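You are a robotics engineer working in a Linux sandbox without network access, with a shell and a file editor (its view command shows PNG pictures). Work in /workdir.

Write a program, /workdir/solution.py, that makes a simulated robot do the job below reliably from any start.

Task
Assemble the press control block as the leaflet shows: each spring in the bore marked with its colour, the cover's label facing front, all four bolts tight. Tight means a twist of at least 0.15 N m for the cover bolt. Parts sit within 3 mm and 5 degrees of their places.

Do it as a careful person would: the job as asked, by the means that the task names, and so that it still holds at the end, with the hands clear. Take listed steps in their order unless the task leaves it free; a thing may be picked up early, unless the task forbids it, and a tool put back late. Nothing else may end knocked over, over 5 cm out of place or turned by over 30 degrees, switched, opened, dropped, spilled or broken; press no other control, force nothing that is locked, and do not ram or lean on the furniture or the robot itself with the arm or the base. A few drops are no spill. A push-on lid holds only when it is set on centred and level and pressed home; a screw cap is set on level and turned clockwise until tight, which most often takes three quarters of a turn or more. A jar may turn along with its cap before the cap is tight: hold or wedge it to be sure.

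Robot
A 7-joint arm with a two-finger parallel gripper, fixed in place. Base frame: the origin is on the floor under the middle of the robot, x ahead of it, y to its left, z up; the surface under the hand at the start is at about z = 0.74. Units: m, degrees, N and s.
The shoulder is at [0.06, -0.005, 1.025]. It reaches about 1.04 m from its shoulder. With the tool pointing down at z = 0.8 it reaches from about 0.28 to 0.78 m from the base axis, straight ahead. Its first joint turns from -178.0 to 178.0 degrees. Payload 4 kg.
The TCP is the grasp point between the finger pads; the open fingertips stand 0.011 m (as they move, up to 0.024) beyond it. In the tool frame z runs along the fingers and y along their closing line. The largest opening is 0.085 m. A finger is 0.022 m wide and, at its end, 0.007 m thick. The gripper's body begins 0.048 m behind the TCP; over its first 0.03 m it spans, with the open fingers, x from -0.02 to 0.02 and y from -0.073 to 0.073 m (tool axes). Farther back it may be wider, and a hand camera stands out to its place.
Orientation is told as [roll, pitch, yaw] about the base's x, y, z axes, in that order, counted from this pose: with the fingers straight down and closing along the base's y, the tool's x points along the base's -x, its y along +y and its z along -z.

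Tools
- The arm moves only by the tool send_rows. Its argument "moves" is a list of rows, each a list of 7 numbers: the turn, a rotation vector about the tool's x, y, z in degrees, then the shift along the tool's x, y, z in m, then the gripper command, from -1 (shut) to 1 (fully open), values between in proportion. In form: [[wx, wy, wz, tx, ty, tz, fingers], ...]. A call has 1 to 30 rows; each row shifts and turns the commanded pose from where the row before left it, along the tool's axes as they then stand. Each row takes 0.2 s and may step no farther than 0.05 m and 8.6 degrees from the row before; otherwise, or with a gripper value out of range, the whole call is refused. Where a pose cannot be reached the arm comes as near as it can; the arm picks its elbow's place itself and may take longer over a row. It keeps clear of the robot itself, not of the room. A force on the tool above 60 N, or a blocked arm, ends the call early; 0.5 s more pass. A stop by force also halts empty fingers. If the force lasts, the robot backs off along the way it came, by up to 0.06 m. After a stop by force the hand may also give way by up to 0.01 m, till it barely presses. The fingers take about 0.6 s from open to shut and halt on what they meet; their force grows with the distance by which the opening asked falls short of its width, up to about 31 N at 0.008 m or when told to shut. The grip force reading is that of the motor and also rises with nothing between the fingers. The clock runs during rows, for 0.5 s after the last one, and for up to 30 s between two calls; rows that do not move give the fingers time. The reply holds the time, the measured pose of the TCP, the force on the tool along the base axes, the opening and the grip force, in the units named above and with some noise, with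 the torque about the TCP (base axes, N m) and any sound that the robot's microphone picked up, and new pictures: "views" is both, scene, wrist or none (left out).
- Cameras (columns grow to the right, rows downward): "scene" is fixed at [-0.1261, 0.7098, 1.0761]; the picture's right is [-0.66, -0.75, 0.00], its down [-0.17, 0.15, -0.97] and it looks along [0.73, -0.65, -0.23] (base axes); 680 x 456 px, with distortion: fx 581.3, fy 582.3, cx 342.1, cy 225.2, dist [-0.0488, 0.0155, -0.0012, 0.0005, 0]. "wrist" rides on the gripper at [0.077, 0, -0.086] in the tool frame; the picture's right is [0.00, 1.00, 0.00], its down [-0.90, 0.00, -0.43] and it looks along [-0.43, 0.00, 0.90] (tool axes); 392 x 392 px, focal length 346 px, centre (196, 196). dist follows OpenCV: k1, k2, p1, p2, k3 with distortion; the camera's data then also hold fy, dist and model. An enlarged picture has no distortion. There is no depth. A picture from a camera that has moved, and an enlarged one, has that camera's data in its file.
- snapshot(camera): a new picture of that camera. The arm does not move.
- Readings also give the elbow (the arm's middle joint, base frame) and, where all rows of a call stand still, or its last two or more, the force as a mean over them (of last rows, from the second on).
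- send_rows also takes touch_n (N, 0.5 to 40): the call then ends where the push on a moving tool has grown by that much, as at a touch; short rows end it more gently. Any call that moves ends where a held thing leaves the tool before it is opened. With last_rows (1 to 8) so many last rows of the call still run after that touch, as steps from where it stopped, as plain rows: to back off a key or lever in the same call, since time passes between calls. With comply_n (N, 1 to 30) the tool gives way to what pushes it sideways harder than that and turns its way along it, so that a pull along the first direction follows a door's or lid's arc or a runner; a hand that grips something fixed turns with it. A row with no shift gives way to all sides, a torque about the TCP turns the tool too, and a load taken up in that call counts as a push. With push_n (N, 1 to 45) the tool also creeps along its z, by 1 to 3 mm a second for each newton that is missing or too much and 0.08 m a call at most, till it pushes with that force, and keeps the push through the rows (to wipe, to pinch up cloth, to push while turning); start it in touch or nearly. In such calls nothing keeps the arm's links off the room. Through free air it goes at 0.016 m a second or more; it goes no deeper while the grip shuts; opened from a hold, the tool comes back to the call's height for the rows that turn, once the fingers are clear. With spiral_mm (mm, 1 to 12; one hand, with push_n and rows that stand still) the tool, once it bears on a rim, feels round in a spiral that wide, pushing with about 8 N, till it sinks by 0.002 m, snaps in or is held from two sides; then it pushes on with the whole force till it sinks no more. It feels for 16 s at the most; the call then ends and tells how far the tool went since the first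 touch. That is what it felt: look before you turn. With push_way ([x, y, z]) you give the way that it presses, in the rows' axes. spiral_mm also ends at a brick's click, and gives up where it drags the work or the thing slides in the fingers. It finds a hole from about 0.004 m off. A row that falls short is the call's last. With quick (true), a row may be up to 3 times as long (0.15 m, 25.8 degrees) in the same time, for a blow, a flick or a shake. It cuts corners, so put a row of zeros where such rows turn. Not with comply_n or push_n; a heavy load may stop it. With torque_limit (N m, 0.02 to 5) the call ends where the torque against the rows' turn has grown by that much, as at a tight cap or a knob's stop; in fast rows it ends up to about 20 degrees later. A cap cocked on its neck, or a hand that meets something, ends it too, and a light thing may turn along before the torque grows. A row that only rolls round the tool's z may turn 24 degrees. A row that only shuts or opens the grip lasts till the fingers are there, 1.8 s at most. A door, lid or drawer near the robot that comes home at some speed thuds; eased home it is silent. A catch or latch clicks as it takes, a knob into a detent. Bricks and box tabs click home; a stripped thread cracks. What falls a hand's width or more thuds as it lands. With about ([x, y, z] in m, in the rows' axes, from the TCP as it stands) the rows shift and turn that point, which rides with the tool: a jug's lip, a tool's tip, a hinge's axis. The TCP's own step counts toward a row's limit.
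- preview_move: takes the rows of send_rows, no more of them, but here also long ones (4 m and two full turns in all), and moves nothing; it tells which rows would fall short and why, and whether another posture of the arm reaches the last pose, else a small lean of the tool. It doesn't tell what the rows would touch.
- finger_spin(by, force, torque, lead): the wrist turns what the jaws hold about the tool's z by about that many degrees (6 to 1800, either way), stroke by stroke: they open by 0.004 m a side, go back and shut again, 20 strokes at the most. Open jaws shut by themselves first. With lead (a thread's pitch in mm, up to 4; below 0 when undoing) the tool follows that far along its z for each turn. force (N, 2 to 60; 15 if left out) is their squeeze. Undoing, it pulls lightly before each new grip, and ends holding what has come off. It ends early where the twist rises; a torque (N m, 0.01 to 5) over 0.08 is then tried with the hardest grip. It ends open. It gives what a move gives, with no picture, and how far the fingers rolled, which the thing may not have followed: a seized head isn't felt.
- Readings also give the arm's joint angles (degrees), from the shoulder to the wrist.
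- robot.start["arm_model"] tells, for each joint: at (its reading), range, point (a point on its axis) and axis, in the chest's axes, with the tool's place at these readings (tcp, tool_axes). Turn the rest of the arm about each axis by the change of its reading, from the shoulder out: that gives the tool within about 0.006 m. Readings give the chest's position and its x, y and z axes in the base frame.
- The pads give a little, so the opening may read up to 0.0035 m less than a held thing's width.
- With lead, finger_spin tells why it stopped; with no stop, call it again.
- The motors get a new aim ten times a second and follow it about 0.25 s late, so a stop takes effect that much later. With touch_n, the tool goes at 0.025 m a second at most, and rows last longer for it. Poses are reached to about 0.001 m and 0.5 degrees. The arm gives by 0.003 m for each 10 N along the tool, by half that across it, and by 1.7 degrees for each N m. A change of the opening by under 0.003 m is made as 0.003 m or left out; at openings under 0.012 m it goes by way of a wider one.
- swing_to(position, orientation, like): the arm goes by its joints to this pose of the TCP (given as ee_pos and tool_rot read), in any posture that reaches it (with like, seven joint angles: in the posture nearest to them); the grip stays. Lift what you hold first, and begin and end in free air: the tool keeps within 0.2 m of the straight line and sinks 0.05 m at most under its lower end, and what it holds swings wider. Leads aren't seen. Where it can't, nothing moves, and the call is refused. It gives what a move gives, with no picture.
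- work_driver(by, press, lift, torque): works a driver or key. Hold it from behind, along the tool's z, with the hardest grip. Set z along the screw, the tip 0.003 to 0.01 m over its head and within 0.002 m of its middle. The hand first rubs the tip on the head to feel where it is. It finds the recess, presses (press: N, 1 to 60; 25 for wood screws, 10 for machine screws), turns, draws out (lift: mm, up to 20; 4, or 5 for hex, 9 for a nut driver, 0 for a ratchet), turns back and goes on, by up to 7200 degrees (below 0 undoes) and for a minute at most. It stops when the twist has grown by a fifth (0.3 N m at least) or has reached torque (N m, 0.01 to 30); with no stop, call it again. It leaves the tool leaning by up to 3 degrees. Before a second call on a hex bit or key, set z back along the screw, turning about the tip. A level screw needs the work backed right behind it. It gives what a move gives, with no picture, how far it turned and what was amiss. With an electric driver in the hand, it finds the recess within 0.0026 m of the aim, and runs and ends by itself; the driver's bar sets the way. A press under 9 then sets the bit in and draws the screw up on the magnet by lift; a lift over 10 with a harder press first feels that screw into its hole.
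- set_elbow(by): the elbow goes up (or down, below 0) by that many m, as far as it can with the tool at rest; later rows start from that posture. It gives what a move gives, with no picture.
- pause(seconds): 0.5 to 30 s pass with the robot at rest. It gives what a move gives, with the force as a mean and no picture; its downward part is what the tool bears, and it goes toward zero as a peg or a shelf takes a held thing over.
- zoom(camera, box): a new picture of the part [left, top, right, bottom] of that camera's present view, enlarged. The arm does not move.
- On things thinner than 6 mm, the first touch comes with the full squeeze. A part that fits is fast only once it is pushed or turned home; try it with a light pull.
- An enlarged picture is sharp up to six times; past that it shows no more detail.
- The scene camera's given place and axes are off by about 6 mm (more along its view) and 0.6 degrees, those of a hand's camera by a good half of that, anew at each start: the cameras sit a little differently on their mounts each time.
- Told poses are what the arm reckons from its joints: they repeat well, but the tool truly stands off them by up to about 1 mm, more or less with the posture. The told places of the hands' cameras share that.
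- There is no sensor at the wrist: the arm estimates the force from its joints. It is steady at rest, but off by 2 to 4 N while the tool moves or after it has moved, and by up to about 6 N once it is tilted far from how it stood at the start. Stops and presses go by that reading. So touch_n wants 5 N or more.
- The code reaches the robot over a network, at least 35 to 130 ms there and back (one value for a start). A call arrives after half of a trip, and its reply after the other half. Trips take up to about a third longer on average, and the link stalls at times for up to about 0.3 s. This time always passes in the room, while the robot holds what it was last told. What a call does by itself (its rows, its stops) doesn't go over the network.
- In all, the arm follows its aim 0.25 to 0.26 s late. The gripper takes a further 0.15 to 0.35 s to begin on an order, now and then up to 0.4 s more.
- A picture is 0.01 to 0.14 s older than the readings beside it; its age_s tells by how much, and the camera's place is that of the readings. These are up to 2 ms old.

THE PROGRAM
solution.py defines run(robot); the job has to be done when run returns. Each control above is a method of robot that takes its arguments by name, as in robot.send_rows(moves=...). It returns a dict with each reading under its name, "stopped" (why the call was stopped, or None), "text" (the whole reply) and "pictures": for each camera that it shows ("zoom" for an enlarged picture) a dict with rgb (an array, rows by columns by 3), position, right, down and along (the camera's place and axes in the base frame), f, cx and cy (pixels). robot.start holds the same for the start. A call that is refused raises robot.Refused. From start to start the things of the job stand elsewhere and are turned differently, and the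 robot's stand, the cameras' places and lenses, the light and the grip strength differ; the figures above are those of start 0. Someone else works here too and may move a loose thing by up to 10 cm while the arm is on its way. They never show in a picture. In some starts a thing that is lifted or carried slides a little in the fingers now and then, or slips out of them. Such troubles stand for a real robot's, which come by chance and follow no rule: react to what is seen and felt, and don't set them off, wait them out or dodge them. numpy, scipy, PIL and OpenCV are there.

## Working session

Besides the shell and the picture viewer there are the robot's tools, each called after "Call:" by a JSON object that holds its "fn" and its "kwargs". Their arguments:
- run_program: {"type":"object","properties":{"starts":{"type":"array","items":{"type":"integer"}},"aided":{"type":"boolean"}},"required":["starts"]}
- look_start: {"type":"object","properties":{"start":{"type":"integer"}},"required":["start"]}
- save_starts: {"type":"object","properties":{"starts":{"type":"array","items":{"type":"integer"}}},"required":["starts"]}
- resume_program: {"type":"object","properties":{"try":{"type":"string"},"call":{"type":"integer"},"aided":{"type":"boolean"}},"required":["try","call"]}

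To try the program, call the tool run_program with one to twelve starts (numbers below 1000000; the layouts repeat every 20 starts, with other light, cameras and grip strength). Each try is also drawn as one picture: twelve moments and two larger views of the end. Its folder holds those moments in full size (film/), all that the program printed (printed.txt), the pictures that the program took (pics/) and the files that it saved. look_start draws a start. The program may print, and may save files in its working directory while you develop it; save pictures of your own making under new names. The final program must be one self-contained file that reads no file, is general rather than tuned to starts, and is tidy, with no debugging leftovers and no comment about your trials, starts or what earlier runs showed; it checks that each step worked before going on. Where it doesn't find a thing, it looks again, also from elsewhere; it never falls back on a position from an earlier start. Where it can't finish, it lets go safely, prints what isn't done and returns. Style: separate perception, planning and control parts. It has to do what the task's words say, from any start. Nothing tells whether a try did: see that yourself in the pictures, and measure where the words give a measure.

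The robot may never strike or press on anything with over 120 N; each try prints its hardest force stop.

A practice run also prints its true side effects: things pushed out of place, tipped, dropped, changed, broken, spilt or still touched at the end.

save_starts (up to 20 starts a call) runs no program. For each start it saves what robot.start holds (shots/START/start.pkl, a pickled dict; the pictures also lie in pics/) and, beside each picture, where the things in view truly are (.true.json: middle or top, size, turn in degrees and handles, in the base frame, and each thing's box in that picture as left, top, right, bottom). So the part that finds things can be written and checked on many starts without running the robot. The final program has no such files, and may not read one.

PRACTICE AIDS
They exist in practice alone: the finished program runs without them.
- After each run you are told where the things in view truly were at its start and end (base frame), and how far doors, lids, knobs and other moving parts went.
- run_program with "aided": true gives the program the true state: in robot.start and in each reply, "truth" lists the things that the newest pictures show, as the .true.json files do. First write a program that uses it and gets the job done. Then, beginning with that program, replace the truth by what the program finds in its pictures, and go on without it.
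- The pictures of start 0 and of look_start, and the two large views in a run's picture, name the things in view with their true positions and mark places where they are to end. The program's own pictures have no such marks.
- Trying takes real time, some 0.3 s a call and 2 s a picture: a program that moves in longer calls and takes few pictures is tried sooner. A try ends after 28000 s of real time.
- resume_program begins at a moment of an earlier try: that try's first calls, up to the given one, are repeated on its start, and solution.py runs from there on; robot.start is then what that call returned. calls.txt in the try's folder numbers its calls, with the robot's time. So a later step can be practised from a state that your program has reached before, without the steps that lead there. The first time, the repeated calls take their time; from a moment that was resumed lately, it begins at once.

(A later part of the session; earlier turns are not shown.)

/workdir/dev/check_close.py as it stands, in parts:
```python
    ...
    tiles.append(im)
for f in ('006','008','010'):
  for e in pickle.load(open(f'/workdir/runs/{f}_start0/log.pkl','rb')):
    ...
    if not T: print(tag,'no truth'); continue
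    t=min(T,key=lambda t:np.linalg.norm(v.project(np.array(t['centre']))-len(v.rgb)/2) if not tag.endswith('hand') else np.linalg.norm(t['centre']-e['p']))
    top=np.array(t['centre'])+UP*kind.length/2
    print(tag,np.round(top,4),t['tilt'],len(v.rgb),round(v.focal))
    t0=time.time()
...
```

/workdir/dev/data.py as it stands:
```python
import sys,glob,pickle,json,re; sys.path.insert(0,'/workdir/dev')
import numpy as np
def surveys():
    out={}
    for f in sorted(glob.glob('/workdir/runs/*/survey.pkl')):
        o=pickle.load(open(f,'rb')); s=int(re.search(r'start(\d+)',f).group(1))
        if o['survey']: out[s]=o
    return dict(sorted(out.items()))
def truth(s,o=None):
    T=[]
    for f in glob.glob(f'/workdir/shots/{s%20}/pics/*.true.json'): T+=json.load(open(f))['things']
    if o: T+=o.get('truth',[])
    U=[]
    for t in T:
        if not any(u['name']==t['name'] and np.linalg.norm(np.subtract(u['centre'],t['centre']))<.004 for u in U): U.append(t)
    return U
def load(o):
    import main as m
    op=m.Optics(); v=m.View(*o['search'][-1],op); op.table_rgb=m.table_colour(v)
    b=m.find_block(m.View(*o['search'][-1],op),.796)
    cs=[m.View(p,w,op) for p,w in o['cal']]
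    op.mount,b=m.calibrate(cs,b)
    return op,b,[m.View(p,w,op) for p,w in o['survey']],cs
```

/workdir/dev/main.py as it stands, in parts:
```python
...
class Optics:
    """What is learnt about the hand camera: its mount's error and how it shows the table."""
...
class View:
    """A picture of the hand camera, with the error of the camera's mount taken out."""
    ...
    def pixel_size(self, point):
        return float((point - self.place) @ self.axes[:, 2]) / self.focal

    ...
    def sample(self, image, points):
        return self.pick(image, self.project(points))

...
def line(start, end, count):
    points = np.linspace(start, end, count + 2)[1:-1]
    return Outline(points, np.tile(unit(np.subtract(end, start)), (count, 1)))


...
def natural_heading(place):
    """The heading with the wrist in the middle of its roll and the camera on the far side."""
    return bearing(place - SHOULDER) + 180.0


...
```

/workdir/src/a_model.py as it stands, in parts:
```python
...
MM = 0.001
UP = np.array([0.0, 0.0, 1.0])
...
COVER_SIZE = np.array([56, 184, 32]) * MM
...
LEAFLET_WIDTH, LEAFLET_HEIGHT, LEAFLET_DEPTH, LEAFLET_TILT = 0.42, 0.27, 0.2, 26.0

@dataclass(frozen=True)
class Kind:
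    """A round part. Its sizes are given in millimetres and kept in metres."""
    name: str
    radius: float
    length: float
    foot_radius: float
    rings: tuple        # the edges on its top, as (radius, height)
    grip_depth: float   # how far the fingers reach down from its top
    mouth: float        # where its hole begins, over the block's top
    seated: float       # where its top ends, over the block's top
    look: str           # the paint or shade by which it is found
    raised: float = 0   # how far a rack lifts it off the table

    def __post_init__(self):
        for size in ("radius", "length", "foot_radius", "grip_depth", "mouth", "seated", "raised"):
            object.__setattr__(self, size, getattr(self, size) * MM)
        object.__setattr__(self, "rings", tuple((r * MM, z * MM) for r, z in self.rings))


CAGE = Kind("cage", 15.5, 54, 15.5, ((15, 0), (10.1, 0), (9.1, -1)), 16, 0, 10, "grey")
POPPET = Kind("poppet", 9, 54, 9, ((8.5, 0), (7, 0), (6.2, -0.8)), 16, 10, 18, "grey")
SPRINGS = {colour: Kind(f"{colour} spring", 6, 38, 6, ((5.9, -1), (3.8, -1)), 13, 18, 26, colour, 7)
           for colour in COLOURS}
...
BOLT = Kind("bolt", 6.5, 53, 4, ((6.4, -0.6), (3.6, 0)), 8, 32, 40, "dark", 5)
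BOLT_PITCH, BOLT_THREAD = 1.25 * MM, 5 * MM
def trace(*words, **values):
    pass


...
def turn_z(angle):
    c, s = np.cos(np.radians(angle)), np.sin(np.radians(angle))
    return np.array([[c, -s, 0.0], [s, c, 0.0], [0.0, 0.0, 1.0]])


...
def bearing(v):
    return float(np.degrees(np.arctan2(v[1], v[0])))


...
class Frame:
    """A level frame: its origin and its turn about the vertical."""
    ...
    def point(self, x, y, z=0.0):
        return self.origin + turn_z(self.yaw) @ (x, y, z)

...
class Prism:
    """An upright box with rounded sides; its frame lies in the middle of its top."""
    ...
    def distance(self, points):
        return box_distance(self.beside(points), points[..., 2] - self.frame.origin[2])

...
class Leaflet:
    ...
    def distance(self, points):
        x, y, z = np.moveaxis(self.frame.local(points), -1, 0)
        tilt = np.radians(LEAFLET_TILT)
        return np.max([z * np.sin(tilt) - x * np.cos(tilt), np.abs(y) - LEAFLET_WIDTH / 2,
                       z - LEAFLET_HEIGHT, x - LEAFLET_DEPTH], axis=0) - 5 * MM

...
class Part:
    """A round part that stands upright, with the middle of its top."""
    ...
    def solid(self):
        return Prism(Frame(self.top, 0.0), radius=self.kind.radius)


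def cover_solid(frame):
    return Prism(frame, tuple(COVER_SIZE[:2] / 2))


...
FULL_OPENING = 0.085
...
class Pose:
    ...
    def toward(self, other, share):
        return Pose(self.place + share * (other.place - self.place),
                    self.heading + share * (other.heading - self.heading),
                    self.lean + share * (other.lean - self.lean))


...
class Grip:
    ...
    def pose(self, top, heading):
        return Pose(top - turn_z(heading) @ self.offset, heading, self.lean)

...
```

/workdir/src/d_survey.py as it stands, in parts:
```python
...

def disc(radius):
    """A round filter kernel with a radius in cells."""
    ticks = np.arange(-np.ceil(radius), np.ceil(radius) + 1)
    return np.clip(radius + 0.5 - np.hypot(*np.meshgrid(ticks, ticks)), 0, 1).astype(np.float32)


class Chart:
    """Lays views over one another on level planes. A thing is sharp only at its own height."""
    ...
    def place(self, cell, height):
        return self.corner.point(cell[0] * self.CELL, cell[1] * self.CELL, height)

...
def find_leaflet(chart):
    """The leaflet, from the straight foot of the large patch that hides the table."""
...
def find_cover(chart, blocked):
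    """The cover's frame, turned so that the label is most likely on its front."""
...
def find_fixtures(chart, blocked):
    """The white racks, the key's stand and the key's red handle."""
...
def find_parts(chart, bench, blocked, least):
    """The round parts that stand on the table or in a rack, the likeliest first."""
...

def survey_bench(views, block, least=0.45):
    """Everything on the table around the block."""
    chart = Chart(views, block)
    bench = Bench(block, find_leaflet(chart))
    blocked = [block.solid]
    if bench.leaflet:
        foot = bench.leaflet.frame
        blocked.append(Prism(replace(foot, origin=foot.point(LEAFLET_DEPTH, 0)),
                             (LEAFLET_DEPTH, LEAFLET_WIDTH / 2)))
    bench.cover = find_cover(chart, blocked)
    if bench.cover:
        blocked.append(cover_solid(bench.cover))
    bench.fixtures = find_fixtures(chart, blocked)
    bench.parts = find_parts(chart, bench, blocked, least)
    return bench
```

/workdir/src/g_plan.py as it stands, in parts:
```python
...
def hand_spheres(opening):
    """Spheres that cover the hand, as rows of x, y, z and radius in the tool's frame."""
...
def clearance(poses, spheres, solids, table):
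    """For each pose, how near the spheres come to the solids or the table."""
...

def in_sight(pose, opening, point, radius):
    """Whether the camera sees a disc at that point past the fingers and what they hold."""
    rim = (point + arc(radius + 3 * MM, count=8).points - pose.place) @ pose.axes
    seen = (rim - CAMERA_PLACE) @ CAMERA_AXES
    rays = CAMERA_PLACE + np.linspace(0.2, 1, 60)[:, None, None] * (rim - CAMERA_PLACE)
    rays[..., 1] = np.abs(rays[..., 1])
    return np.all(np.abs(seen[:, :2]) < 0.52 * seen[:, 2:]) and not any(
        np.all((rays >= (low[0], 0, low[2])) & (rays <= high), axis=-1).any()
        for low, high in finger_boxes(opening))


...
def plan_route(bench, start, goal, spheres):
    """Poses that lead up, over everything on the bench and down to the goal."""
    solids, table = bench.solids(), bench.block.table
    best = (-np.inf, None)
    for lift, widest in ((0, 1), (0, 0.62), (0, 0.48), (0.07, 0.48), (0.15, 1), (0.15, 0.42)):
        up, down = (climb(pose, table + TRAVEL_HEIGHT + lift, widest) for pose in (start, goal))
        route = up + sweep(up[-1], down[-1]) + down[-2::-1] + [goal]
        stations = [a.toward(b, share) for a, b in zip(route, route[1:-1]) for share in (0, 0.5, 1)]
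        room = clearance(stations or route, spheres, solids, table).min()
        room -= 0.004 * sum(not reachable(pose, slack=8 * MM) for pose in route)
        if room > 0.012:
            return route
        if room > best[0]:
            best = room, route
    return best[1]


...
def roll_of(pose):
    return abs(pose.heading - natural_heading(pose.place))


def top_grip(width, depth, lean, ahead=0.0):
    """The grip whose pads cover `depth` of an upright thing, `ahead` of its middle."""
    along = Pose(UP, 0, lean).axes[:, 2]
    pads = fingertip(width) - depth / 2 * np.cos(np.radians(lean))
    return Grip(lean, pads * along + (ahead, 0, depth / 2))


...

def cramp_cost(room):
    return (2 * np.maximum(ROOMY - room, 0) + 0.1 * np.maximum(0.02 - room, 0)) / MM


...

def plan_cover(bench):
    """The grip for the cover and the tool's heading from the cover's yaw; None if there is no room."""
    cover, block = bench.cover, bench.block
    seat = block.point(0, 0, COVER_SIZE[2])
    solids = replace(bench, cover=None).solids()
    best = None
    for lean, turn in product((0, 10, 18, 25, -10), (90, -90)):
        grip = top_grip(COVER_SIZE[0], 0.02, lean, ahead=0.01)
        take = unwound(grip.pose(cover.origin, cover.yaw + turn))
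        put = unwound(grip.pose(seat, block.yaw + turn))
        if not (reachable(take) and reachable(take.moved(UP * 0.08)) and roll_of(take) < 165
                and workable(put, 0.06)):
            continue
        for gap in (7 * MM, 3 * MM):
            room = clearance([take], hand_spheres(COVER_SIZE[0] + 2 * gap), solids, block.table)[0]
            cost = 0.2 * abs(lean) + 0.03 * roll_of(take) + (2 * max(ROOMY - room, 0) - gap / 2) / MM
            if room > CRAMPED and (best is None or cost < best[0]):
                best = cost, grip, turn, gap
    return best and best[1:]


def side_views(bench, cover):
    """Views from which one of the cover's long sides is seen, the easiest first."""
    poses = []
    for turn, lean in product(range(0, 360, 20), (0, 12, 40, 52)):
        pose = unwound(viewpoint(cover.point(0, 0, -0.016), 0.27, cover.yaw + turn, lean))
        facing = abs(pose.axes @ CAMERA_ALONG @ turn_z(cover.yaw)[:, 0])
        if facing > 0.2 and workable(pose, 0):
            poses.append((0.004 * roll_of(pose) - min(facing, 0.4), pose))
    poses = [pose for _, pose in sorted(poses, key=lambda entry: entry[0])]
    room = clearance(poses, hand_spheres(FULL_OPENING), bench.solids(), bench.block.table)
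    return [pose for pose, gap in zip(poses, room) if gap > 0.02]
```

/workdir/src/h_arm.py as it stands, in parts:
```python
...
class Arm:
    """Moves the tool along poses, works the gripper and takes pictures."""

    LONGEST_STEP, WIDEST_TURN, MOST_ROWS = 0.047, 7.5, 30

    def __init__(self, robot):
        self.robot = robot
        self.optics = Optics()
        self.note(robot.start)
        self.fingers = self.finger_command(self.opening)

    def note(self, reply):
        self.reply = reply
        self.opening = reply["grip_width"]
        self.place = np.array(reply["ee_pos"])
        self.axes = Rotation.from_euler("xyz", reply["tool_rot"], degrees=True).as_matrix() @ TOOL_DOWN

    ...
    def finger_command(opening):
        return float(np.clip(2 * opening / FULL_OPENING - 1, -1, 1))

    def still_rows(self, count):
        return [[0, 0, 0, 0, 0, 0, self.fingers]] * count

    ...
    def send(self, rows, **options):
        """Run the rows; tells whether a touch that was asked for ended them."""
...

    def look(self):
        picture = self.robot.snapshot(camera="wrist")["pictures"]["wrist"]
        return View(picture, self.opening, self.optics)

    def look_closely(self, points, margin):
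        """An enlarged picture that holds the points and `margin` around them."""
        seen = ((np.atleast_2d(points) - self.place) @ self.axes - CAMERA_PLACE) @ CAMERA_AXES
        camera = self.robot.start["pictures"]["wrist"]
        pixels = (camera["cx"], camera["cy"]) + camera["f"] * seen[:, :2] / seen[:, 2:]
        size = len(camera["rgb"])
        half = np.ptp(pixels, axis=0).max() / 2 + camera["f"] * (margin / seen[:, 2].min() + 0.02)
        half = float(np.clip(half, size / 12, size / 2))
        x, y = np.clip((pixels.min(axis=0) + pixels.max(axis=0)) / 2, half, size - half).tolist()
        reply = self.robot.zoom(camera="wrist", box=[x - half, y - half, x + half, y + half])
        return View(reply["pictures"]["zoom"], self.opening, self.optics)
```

View /workdir/dev/t.png

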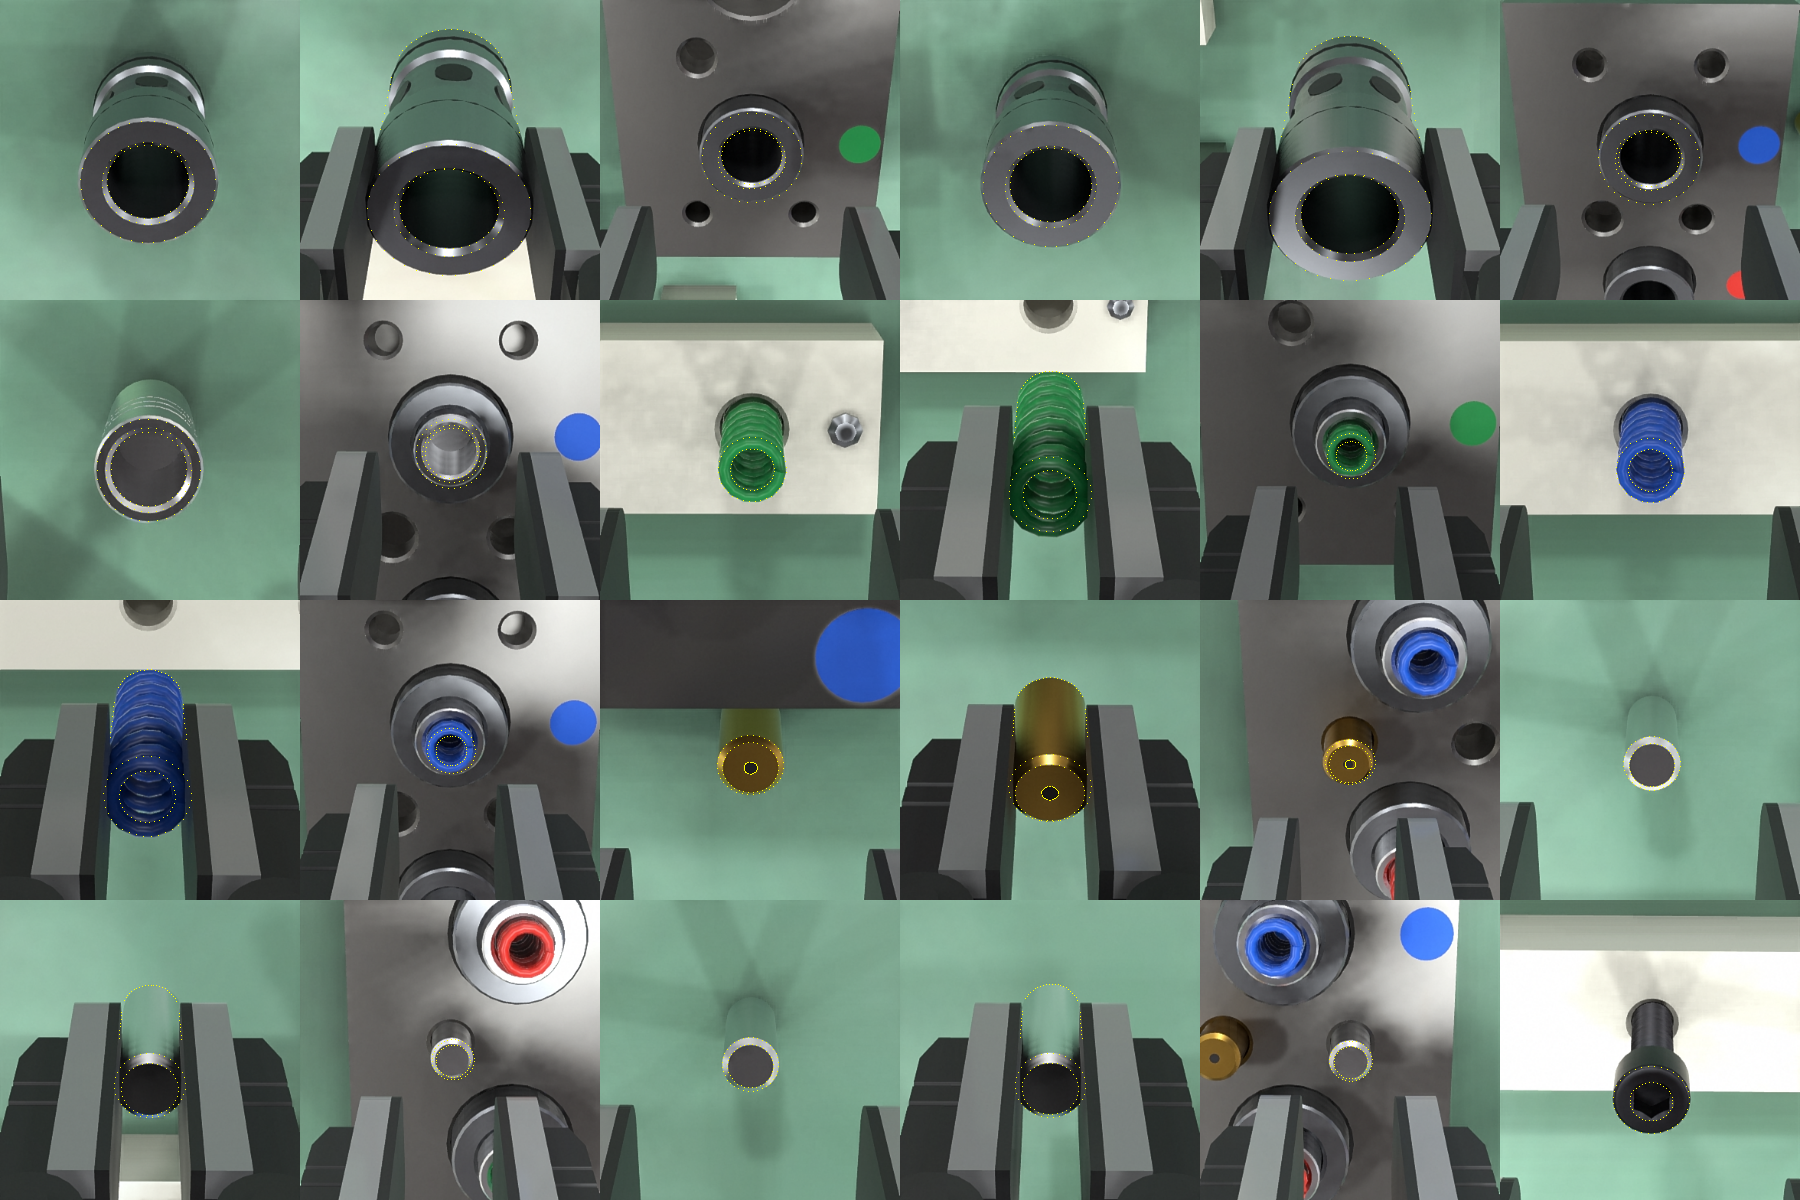

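```bash
cd /workdir/dev; python3 - <<'E'
import pickle,cv2,numpy as np
t=[]
for f,tags in (('008',('pop_hand','pop_hover','green_hand','green_hover')),('010',('bolt_hand','bolt_hover')),('011',('bolt_hand','bolt_hover','cover_pre','cover_hand','cover_hover','cover_done'))):
    for e in pickle.load(open(f'/workdir/runs/{f}_start0/log.pkl','rb')):
        if e['tag'] in tags: t.append(cv2.resize(e['pic']['rgb'],(392,392)))
t=t[:12] if len(t)>=12 else t
cv2.imwrite('t.png',np.vstack([np.hstack(t[i:i+4]) for i in range(0,12,4)])[...,::-1])
E
```

```text
(no output)
```

View /workdir/dev/t.png

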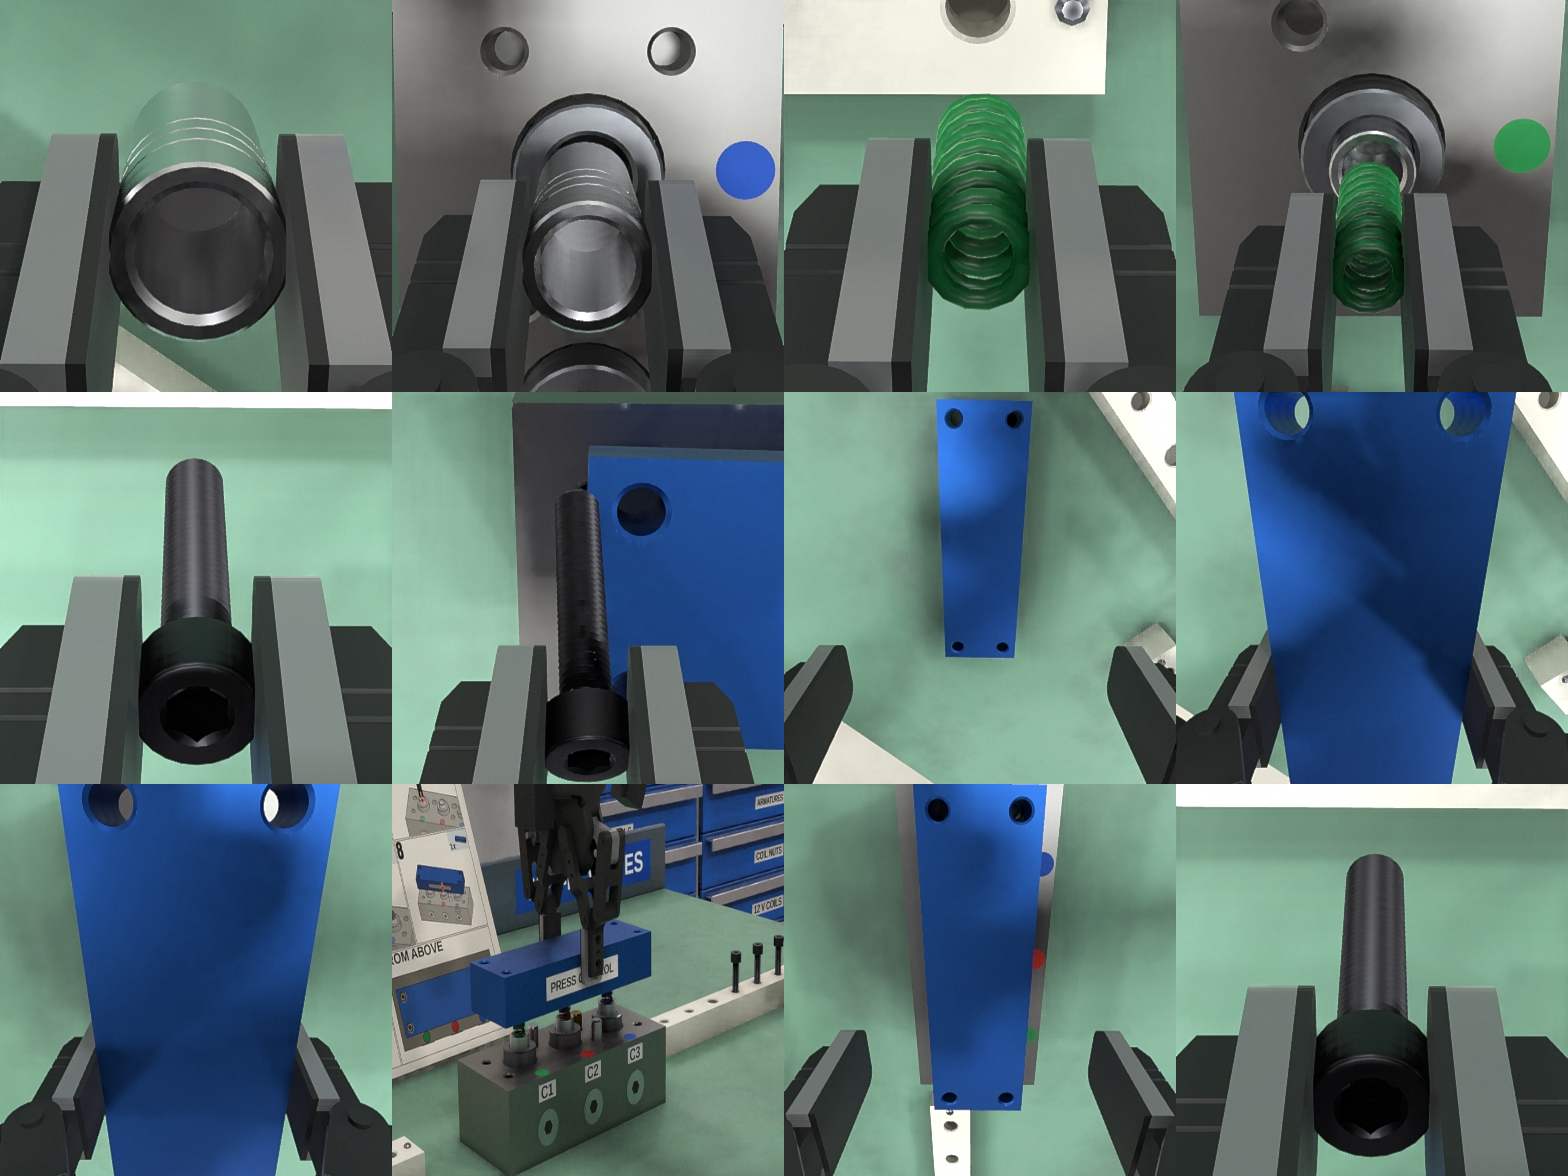

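```bash
cd /workdir/dev; python3 - <<'E'
s=open('check_close.py').read()
s=s.replace("    print(tag,np.round(top,4)","""    k=min(1,v.pixel_size(top)/float(sys.argv[1])*1000); p=dict(e['pic']); n=int(392*k); k=n/392
    p['rgb']=cv2.resize(p['rgb'],(n,n),interpolation=cv2.INTER_AREA); p['f']*=k;p['cx']*=k;p['cy']*=k; v=View(p,e['w'],op)
    if tag.endswith('hover'): tag+='hand'
    print(tag,np.round(top,4)""")
s=s.replace("if not tag.endswith('hand') else","if not tag.endswith(('hand','hover')) else")
s=s.replace("for f in ('006','008','010'):","for f in ('006','008','010','011'):")
s=s.replace("print(tag,np.round(top,4),t['tilt'],len(v.rgb),round(v.focal))","print(tag,t['tilt'],len(v.rgb))")
open('check_close.py','w').write(s)
E
for r in 0.2 0.28; do python3 check_close.py $r | paste -s -d' ' | sed 's/s \([a-z]\)/s\n\1/g' | tr -d "'" | tr -s ' ' | cut -c1-130 | grep -v _pre; done
```

```text
cage0_hand 0 276 grip {first: 0.76, share: 0.76, shift: [-0.89, 0.52, -0.12], tilt: -0.63} 0.0s
cage0_hoverhand 0 338 grip {first: 0.83, share: 0.83, shift: [-1.27, -0.53, 0.11], tilt: -0.25} 0.0s
cage0_done 0 392 seated cage {share: 0.81, shift: [0.15, -0.7, 3.0]} 0.0s
cage2_hand 1 278 grip {first: 0.85, share: 0.85, shift: [0.24, 0.15, 0.14], tilt: -1.25} 0.0s
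cage2_hoverhand 0 339 grip {first: 0.79, share: 0.79, shift: [-0.84, -0.52, -0.52], tilt: -0.58} 0.0s
cage2_done 0 392 seated cage {share: 0.81, shift: [-0.53, -0.59, 3.47]} 0.0s
pop_hand 1 190 grip {first: 0.43, share: 0.58, shift: [1.17, 1.23, -4.02], tilt: -12.02} 0.4s
pop_hoverhand 1 258 grip {first: 0.83, share: 0.83, shift: [-1.85, -0.1, 2.48], tilt: 1.47} 0.0s
pop_done 0 366 seated poppet {share: 0.66, shift: [0.33, -0.85, 6.47]} 0.1s
green_hand 1 202 grip {first: 0.76, share: 0.76, shift: [-0.1, 0.88, -0.98], tilt: 0.09} 0.0s
green_hoverhand 1 291 grip {first: 0.72, share: 0.72, shift: [-0.71, 0.36, -0.5], tilt: -0.1} 0.3s
green_done 0 366 seated green spring {share: 0.64, shift: [0.17, -0.16, 1.83]} 0.0s
blue pop_hand 1 203 grip {first: 0.75, share: 0.75, shift: [-0.68, 0.74, 0.14], tilt: -0.0} 0.0s
blue pop_hoverhand 1 291 grip {first: 0.63, share: 0.71, shift: [1.89, -0.43, -6.25], tilt: 9.44} 0.2s
blue pop_done 0 365 seated blue spring {share: 0.68, shift: [0.48, -0.46, 2.64]} 0.0s
brass_hand 0 216 grip {first: 0.88, share: 0.88, shift: [0.22, 0.89, -1.02], tilt: 0.46} 0.0s
brass_hoverhand 0 324 grip {first: 0.89, share: 0.89, shift: [-0.04, -0.46, -0.98], tilt: 0.66} 0.0s
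brass_done 0 357 seated orifice {share: 0.93, shift: [0.6, -0.01, 2.55]} 0.1s
dowel0_hand 1 209 grip {first: 0.68, share: 0.68, shift: [0.45, 0.33, -1.84], tilt: 0.24} 0.3s
dowel0_hoverhand 1 306 grip {first: 0.85, share: 0.85, shift: [-0.24, -0.52, -0.79], tilt: -0.06} 0.0s
dowel0_done 0 354 seated dowel {share: 0.93, shift: [0.3, -0.21, 2.97]} 0.0s
dowel1_hand 0 210 grip {first: 0.67, share: 0.67, shift: [0.72, 0.76, -0.79], tilt: 0.51} 0.2s
dowel1_hoverhand 0 307 grip {first: 0.83, share: 0.83, shift: [-0.7, -0.27, -0.32], tilt: -0.04} 0.0s
dowel1_done 0 352 seated dowel {share: 0.93, shift: [0.16, -0.09, 3.19]} 0.0s
bolt_hand 1 196 grip {first: 0.82, share: 0.82, shift: [-0.3, 1.43, 0.07], tilt: -0.01} 0.0s
bolt_hoverhand 23 261 grip {first: 0.36, share: 0.46, shift: [5.13, -0.51, 3.68], tilt: 18.22} 0.3s
bolt_hand 1 196 grip {first: 0.83, share: 0.83, shift: [-0.6, 0.49, -0.07], tilt: 0.02} 0.0s
bolt_hoverhand 1 276 grip {first: 0.76, share: 0.76, shift: [-0.3, 0.62, -0.02], tilt: 0.39} 0.0s
cage0_hand 0 197 grip {first: 0.74, share: 0.74, shift: [-0.62, 0.49, -0.39], tilt: -0.51} 0.3s
cage0_hoverhand 0 242 grip {first: 0.86, share: 0.86, shift: [-1.09, -0.52, -0.08], tilt: -0.16} 0.0s
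cage0_done 0 321 seated cage {share: 0.81, shift: [0.15, -0.51, 2.68]} 0.0s
cage2_hand 1 198 grip {first: 0.83, share: 0.83, shift: [0.44, 0.16, -0.05], tilt: -1.11} 0.0s
cage2_hoverhand 0 242 grip {first: 0.81, share: 0.81, shift: [-0.69, -0.51, -0.68], tilt: -0.43} 0.0s
cage2_done 0 321 seated cage {share: 0.81, shift: [-0.55, -0.39, 3.18]} 0.0s
pop_hand 1 135 grip {first: 0.63, share: 0.63, shift: [0.09, 1.32, 0.0], tilt: 0.04} 0.3s
pop_hoverhand 1 184 grip {first: 0.79, share: 0.79, shift: [-1.51, -0.12, 1.68], tilt: 1.58} 0.0s
pop_done 0 261 seated poppet {share: 0.69, shift: [0.43, -1.77, 9.96]} 0.0s
green_hand 1 144 grip {first: 0.71, share: 0.71, shift: [-0.14, 0.87, -0.8], tilt: 0.21} 0.2s
green_hoverhand 1 208 grip {first: 0.63, share: 0.63, shift: [-3.23, 0.18, 3.29], tilt: -2.21} 0.2s
green_done 0 261 seated green spring {share: 0.78, shift: [0.49, -2.36, 7.91]} 0.0s
blue pop_hand 1 145 grip {first: 0.66, share: 0.66, shift: [-0.27, 0.69, -0.42], tilt: 0.5} 0.2s
blue pop_hoverhand 1 207 grip {first: 0.63, share: 0.63, shift: [-1.41, -0.27, 0.27], tilt: -0.83} 0.2s
blue pop_done 0 261 seated blue spring {share: 0.82, shift: [0.47, -0.36, 2.4]} 0.0s
brass_hand 0 154 grip {first: 0.92, share: 0.92, shift: [0.49, 0.89, -1.35], tilt: 0.68} 0.0s
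brass_hoverhand 0 231 grip {first: 0.89, share: 0.89, shift: [0.48, -0.47, -1.66], tilt: 1.13} 0.0s
brass_done 0 255 seated orifice {share: 0.95, shift: [0.59, 0.01, 2.52]} 0.0s
dowel0_hand 1 149 grip {first: 0.6, share: 0.6, shift: [0.23, 0.28, -1.43], tilt: 0.14} 0.2s
dowel0_hoverhand 1 218 grip {first: 0.77, share: 0.77, shift: [-0.48, -0.5, -0.22], tilt: -0.11} 0.0s
dowel0_done 0 253 seated dowel {share: 0.9, shift: [0.31, -0.24, 3.13]} 0.0s
dowel1_hand 0 150 grip {first: 0.6, share: 0.6, shift: [0.96, 0.75, -1.25], tilt: 0.66} 0.2s
dowel1_hoverhand 0 219 grip {first: 0.81, share: 0.81, shift: [-0.75, -0.35, -0.13], tilt: 0.06} 0.0s
dowel1_done 0 251 seated dowel {share: 0.9, shift: [0.17, -0.14, 3.39]} 0.0s
bolt_hand 1 140 grip {first: 0.87, share: 0.87, shift: [-0.02, 1.45, -0.22], tilt: 0.22} 0.0s
bolt_hoverhand 23 187 grip {first: 0.36, share: 0.51, shift: [3.63, -0.52, 5.64], tilt: 17.14} 0.2s
bolt_hand 1 140 grip {first: 0.87, share: 0.87, shift: [-0.67, 0.52, -0.05], tilt: -0.05} 0.0s
bolt_hoverhand 1 197 grip {first: 0.82, share: 0.82, shift: [-0.23, 0.71, -0.08], tilt: 0.41} 0.0s
```

```bash
cd /workdir/dev; cat > dbg4.py <<'E'
from data import *; import main; from main import *
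op=Optics(np.array([0.26,1.95,7.7,0.5,-1.8,-0.8])*1e-3); op.table_rgb=load(surveys()[0])[0].table_rgb
tiles=[]
for e in pickle.load(open(f'/workdir/runs/008_start0/log.pkl','rb')):
    if not e['tag'].startswith(('pop','green')): continue
    kind=POPPET if e['tag'][0]=='p' else SPRINGS['green']
    v=View(e['pic'],e['w'],op)
    T=[t for t in e['truth'] if t['name']==('hollow poppet' if kind is POPPET else 'green poppet spring')]
    t=min(T,key=lambda t:np.linalg.norm(t['centre']-e['p'])); top=np.array(t['centre'])+UP*kind.length/2
    res=.00006; xs,ys=np.meshgrid(np.arange(-200,200)*res,np.arange(-200,200)*res)
    h=bearing(e['R'][:,1]); P=top+np.stack([xs,-ys,0*xs],-1)@turn_z(h).T
    im=(255*(v.sample(v.rgb,P)/255)**.7).astype(np.uint8).copy()
    for k in range(-11,12): cv2.line(im,(int(200+k/.06),197),(int(200+k/.06),203+5*(k%5==0)),(255,255,0)); cv2.line(im,(197,int(200+k/.06)),(203+5*(k%5==0),int(200+k/.06)),(255,255,0))
    tiles.append(im)
cv2.imwrite('t.png',np.vstack([np.hstack(tiles[:4]),np.hstack(tiles[4:8])])[...,::-1])
E
python3 dbg4.py
```

```text
(no output)
```

View /workdir/dev/t.png

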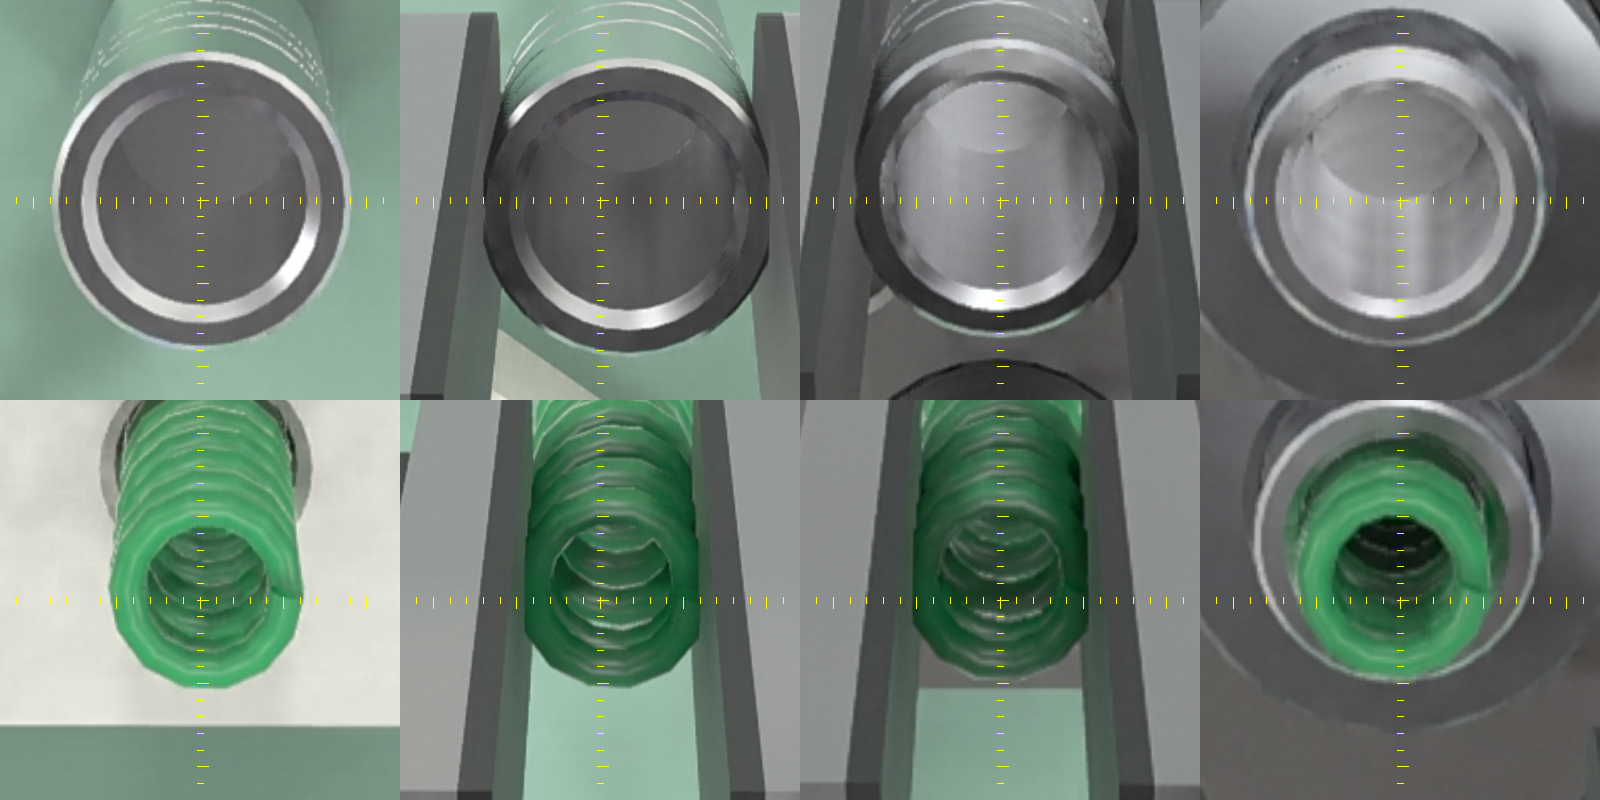

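```bash
cd /workdir; python3 - <<'E'
s=open('src/a_model.py').read()
s=s.replace('((8.5, 0), (7, 0), (6.2, -0.8))','((9, -0.5), (8.5, 0), (7.1, 0), (6.3, -0.8))')
s=s.replace('((5.9, -1), (3.8, -1))','((5.7, -1), (3.6, -1))')
s=s.replace('''def cover_solid(frame):''','''@dataclass(frozen=True)
class Seat:
    """A place for a part: a hole in the block's frame, or the cover's hole over it."""
    kind: Kind
    hole: tuple
    name: str

    def top(self, block):
        """Where the part's top is once it has dropped in; a bolt then rests on its thread."""
        return block.point(*self.hole, self.kind.seated + BOLT_THREAD * (self.kind is BOLT))

    def hover(self, block):
        """Where the part's top is while the camera checks the hole and the grip."""
        return block.point(*self.hole, (0.066 if self.kind is BOLT else 0.036) + self.kind.length)


def cover_solid(frame):''')
open('src/a_model.py','w').write(s)

s=open('src/g_plan.py').read()
a=s.index('@dataclass\nclass Seat'); b=s.index('def cramp_cost')
s=s[:a]+s[b:]
s=s.replace('''    solids, table = bench.solids(), bench.block.table
    best = (-np.inf, None)
''','''    solids, table = bench.solids(), bench.block.table
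    if np.linalg.norm(goal.place - start.place) < 0.12:
        direct = [start.toward(goal, share) for share in np.linspace(0, 1, 12)]
        room = clearance(direct, spheres, solids, table)
        if room.min() > min(room[0], room[-1], 0.012) - MM and all(map(reachable, direct[1:])):
            return [goal]
    best = (-np.inf, None)
''')
s=s.replace('''def plan_cover(bench):''','''def look_pose(bench, part, heading, grip):
    """The pose straight over the grasp, with the fingers clear of anything that may stand there."""
    rise = max(0.022, bench.block.table + 0.065 - part.top[2]) + part.kind.grip_depth
    return grip.pose(part.top + UP * rise, heading)


def plan_turning(bench, seat):
    """The upright pose for turning a bolt, with the most room for the hand to swing round."""
    grip = top_grip(2 * BOLT.radius, BOLT.grip_depth, 0)
    top = seat.top(bench.block)
    poses = [grip.pose(top, natural_heading(top) + roll) for roll in range(-60, 61, 20)]
    solids = [solid for solid in bench.solids() if solid.distance(top) > 0.07]

    def cost(pose):
        swing = [replace(pose, heading=pose.heading + turn) for turn in range(-90, 91, 15)]
        room = clearance(swing, hand_spheres(0.025), solids, bench.block.table).min()
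        return 0.01 * roll_of(pose) - min(room, 0.03) / MM

    return min(poses, key=cost)


def plan_cover(bench):''')
s=s.replace('''    poses = [pose for _, pose in sorted(poses, key=lambda entry: entry[0])]
    room = clearance(poses, hand_spheres(FULL_OPENING), bench.solids(), bench.block.table)
    return [pose for pose, gap in zip(poses, room) if gap > 0.02]
''','''    return with_room(bench, [pose for _, pose in sorted(poses, key=lambda entry: entry[0])],
                     hand_spheres(FULL_OPENING))
''')
s=s.replace('''def in_sight(pose''','''def with_room(bench, poses, spheres):
    """Those of the poses that keep well clear of everything."""
    return [pose for pose in poses if pose and
            clearance([pose], spheres, bench.solids(), bench.block.table)[0] > 0.02]


def in_sight(pose''')
open('src/g_plan.py','w').write(s)

s=open('src/d_survey.py').read()
a=s.index('@dataclass\nclass Bench'); b=s.index('def disc')
s=s[:a]+'''@dataclass
class Bench:
    """What stands on the table, and what has been put into the block."""
    block: Block
    leaflet: Leaflet = None
    cover: Frame = None
    fixtures: list = field(default_factory=list)
    parts: list = field(default_factory=list)
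    filled: list = field(default_factory=list)
    covered: bool = False

    @property
    def cover_seat(self):
        return Frame(self.block.point(0, 0, COVER_SIZE[2]), self.block.yaw)

    def solids(self):
        cover = self.cover_seat if self.covered else self.cover
        parts = self.parts + [Part(seat.kind, seat.top(self.block)) for seat in self.filled]
        things = [self.block.solid, self.leaflet, cover and cover_solid(cover)]
        return [thing for thing in things if thing] + self.fixtures + [p.solid for p in parts]


'''+s[b:]
a=s.index('def survey_bench')
s=s[:a]+'''def survey_bench(views, known, least):
    """The bench with everything that the views show around the block."""
    chart = Chart(views, known.block)
    bench = replace(known, leaflet=find_leaflet(chart) or known.leaflet)
    blocked = [bench.block.solid]
    if bench.leaflet:
        foot = bench.leaflet.frame
        blocked.append(Prism(replace(foot, origin=foot.point(LEAFLET_DEPTH, 0)),
                             (LEAFLET_DEPTH, LEAFLET_WIDTH / 2)))
    bench.cover = None if bench.covered else find_cover(chart, blocked)
    if bench.cover:
        blocked.append(cover_solid(bench.cover))
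    bench.fixtures = find_fixtures(chart, blocked)
    bench.parts = find_parts(chart, bench, blocked, least)
    return bench


'''
open('src/d_survey.py','w').write(s)

s=open('src/h_arm.py').read()
s=s.replace('''    def look(self):''','''    def open_to(self, opening):
        self.fingers = self.finger_command(opening)
        self.send(self.still_rows(1))

    def grasp(self, width):
        """Shut the fingers; tells whether they hold something of that width."""
        self.open_to(0)
        if self.opening > width + 1.5 * MM:
            self.send(self.still_rows(3))
        return abs(self.opening - width) < 2.5 * MM

    def spin(self, by, torque):
        """Screw in what lies between the jaws; tells whether the twist has reached the torque."""
        self.note(self.robot.finger_spin(by=by, lead=BOLT_PITCH / MM, force=15, torque=torque))
        self.fingers = self.finger_command(self.opening)
        trace("spin", self.reply["stopped"], self.reply["text"][:0], by=by, z=self.place[2] * 1000)
        return "torque asked for" in (self.reply["stopped"] or "")

    def look(self):''')
s=s.replace('''        half = np.ptp(pixels, axis=0).max() / 2 + camera["f"] * (margin / seen[:, 2].min() + 0.02)
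        half = float(np.clip(half, size / 12, size / 2))
''','''        scale = camera["f"] / seen[:, 2].min()
        half = np.ptp(pixels, axis=0).max() / 2 + scale * margin + 0.02 * camera["f"]
        half = float(np.clip(half, min(scale * self.FINEST_PIXEL, 1) * size / 2, size / 2))
''')
s=s.replace("    LONGEST_STEP, WIDEST_TURN, MOST_ROWS = 0.047, 7.5, 30\n","    LONGEST_STEP, WIDEST_TURN, MOST_ROWS = 0.047, 7.5, 30\n    FINEST_PIXEL = 0.18 * MM\n")
open('src/h_arm.py','w').write(s)
E
grep -h -i "twist\|rolled" runs/011_start0/printed.txt runs/013_start0/printed.txt | cut -c1-420 | head -12
```

```text
spin t 371.0 p [0.5982, 0.2318, 0.8589] err [0. 0. 0.] [0. 0. 0.] F [-0.7, 1.5, -0.2] w 0.0195 0.1  fingers rolled: 880.0 | strokes: 6
[40.6, 50.1, 36.1, 71.5, -29.7, 67.7, -163.2] ['stopped', 'text', 'time', 'ee_pos', 'tool_rot', 'ft_force', 'mean force', 'wrist_torque', 'grip_width', 'gripper_force', 'joint angles', 'elbow', 'chest position', 'chest axes', 'fingers rolled', 'strokes', 'truth', 'pictures']
spin t 453.3 p [0.5982, 0.2317, 0.8562] err [0. 0. 0.] [0. 0. 0.] F [0.2, 1.1, 0.2] w 0.0183 0.0 the twist at the wrist rose to the torque asked for fingers rolled: 732.0 | strokes: 8 | stopped: the twist at the wrist rose to the torque asked for
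[25.4, 46.9, 5.4, 71.0, -5.4, 62.3, -45.4] ['stopped', 'text', 'time', 'ee_pos', 'tool_rot', 'ft_force', 'mean force', 'wrist_torque', 'grip_width', 'gripper_force', 'joint angles', 'elbow', 'chest position', 'chest axes', 'fingers rolled', 'strokes', 'truth', 'pictures']
spin t 502.5 p [0.5976, 0.232, 0.8567] err [0. 0. 0.] [0. 0. 0.] F [-1.6, 0.9, -0.5] w 0.0195 0.1 the twist at the wrist rose to the torque asked for fingers rolled: 332.0 | strokes: 6 | stopped: the twist at the wrist rose to the torque asked for
[26.0, 46.8, 6.4, 71.1, -6.1, 62.4, -48.0] ['stopped', 'text', 'time', 'ee_pos', 'tool_rot', 'ft_force', 'mean force', 'wrist_torque', 'grip_width', 'gripper_force', 'joint angles', 'elbow', 'chest position', 'chest axes', 'fingers rolled', 'strokes', 'truth', 'pictures']
0.05 t 486.2 yaw -169.7 tz 0.0 w 0.0189 z 0.8563 bolt 99.0 0.809 22.0 2 the twist at the wrist rose to the torque asked for
0.1 t 497.7 yaw 179.1 tz -0.02 w 0.0189 z 0.8564 bolt 89.0 0.809 2.0 2 the twist at the wrist rose to the torque asked for
0.15 t 509.0 yaw 173.1 tz -0.06 w 0.0189 z 0.8563 bolt 83.0 0.809 2.0 2 the twist at the wrist rose to the torque asked for
0.2 t 520.4 yaw 167.4 tz -0.07 w 0.0189 z 0.8563 bolt 79.0 0.809 2.0 2 the twist at the wrist rose to the torque asked for
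```

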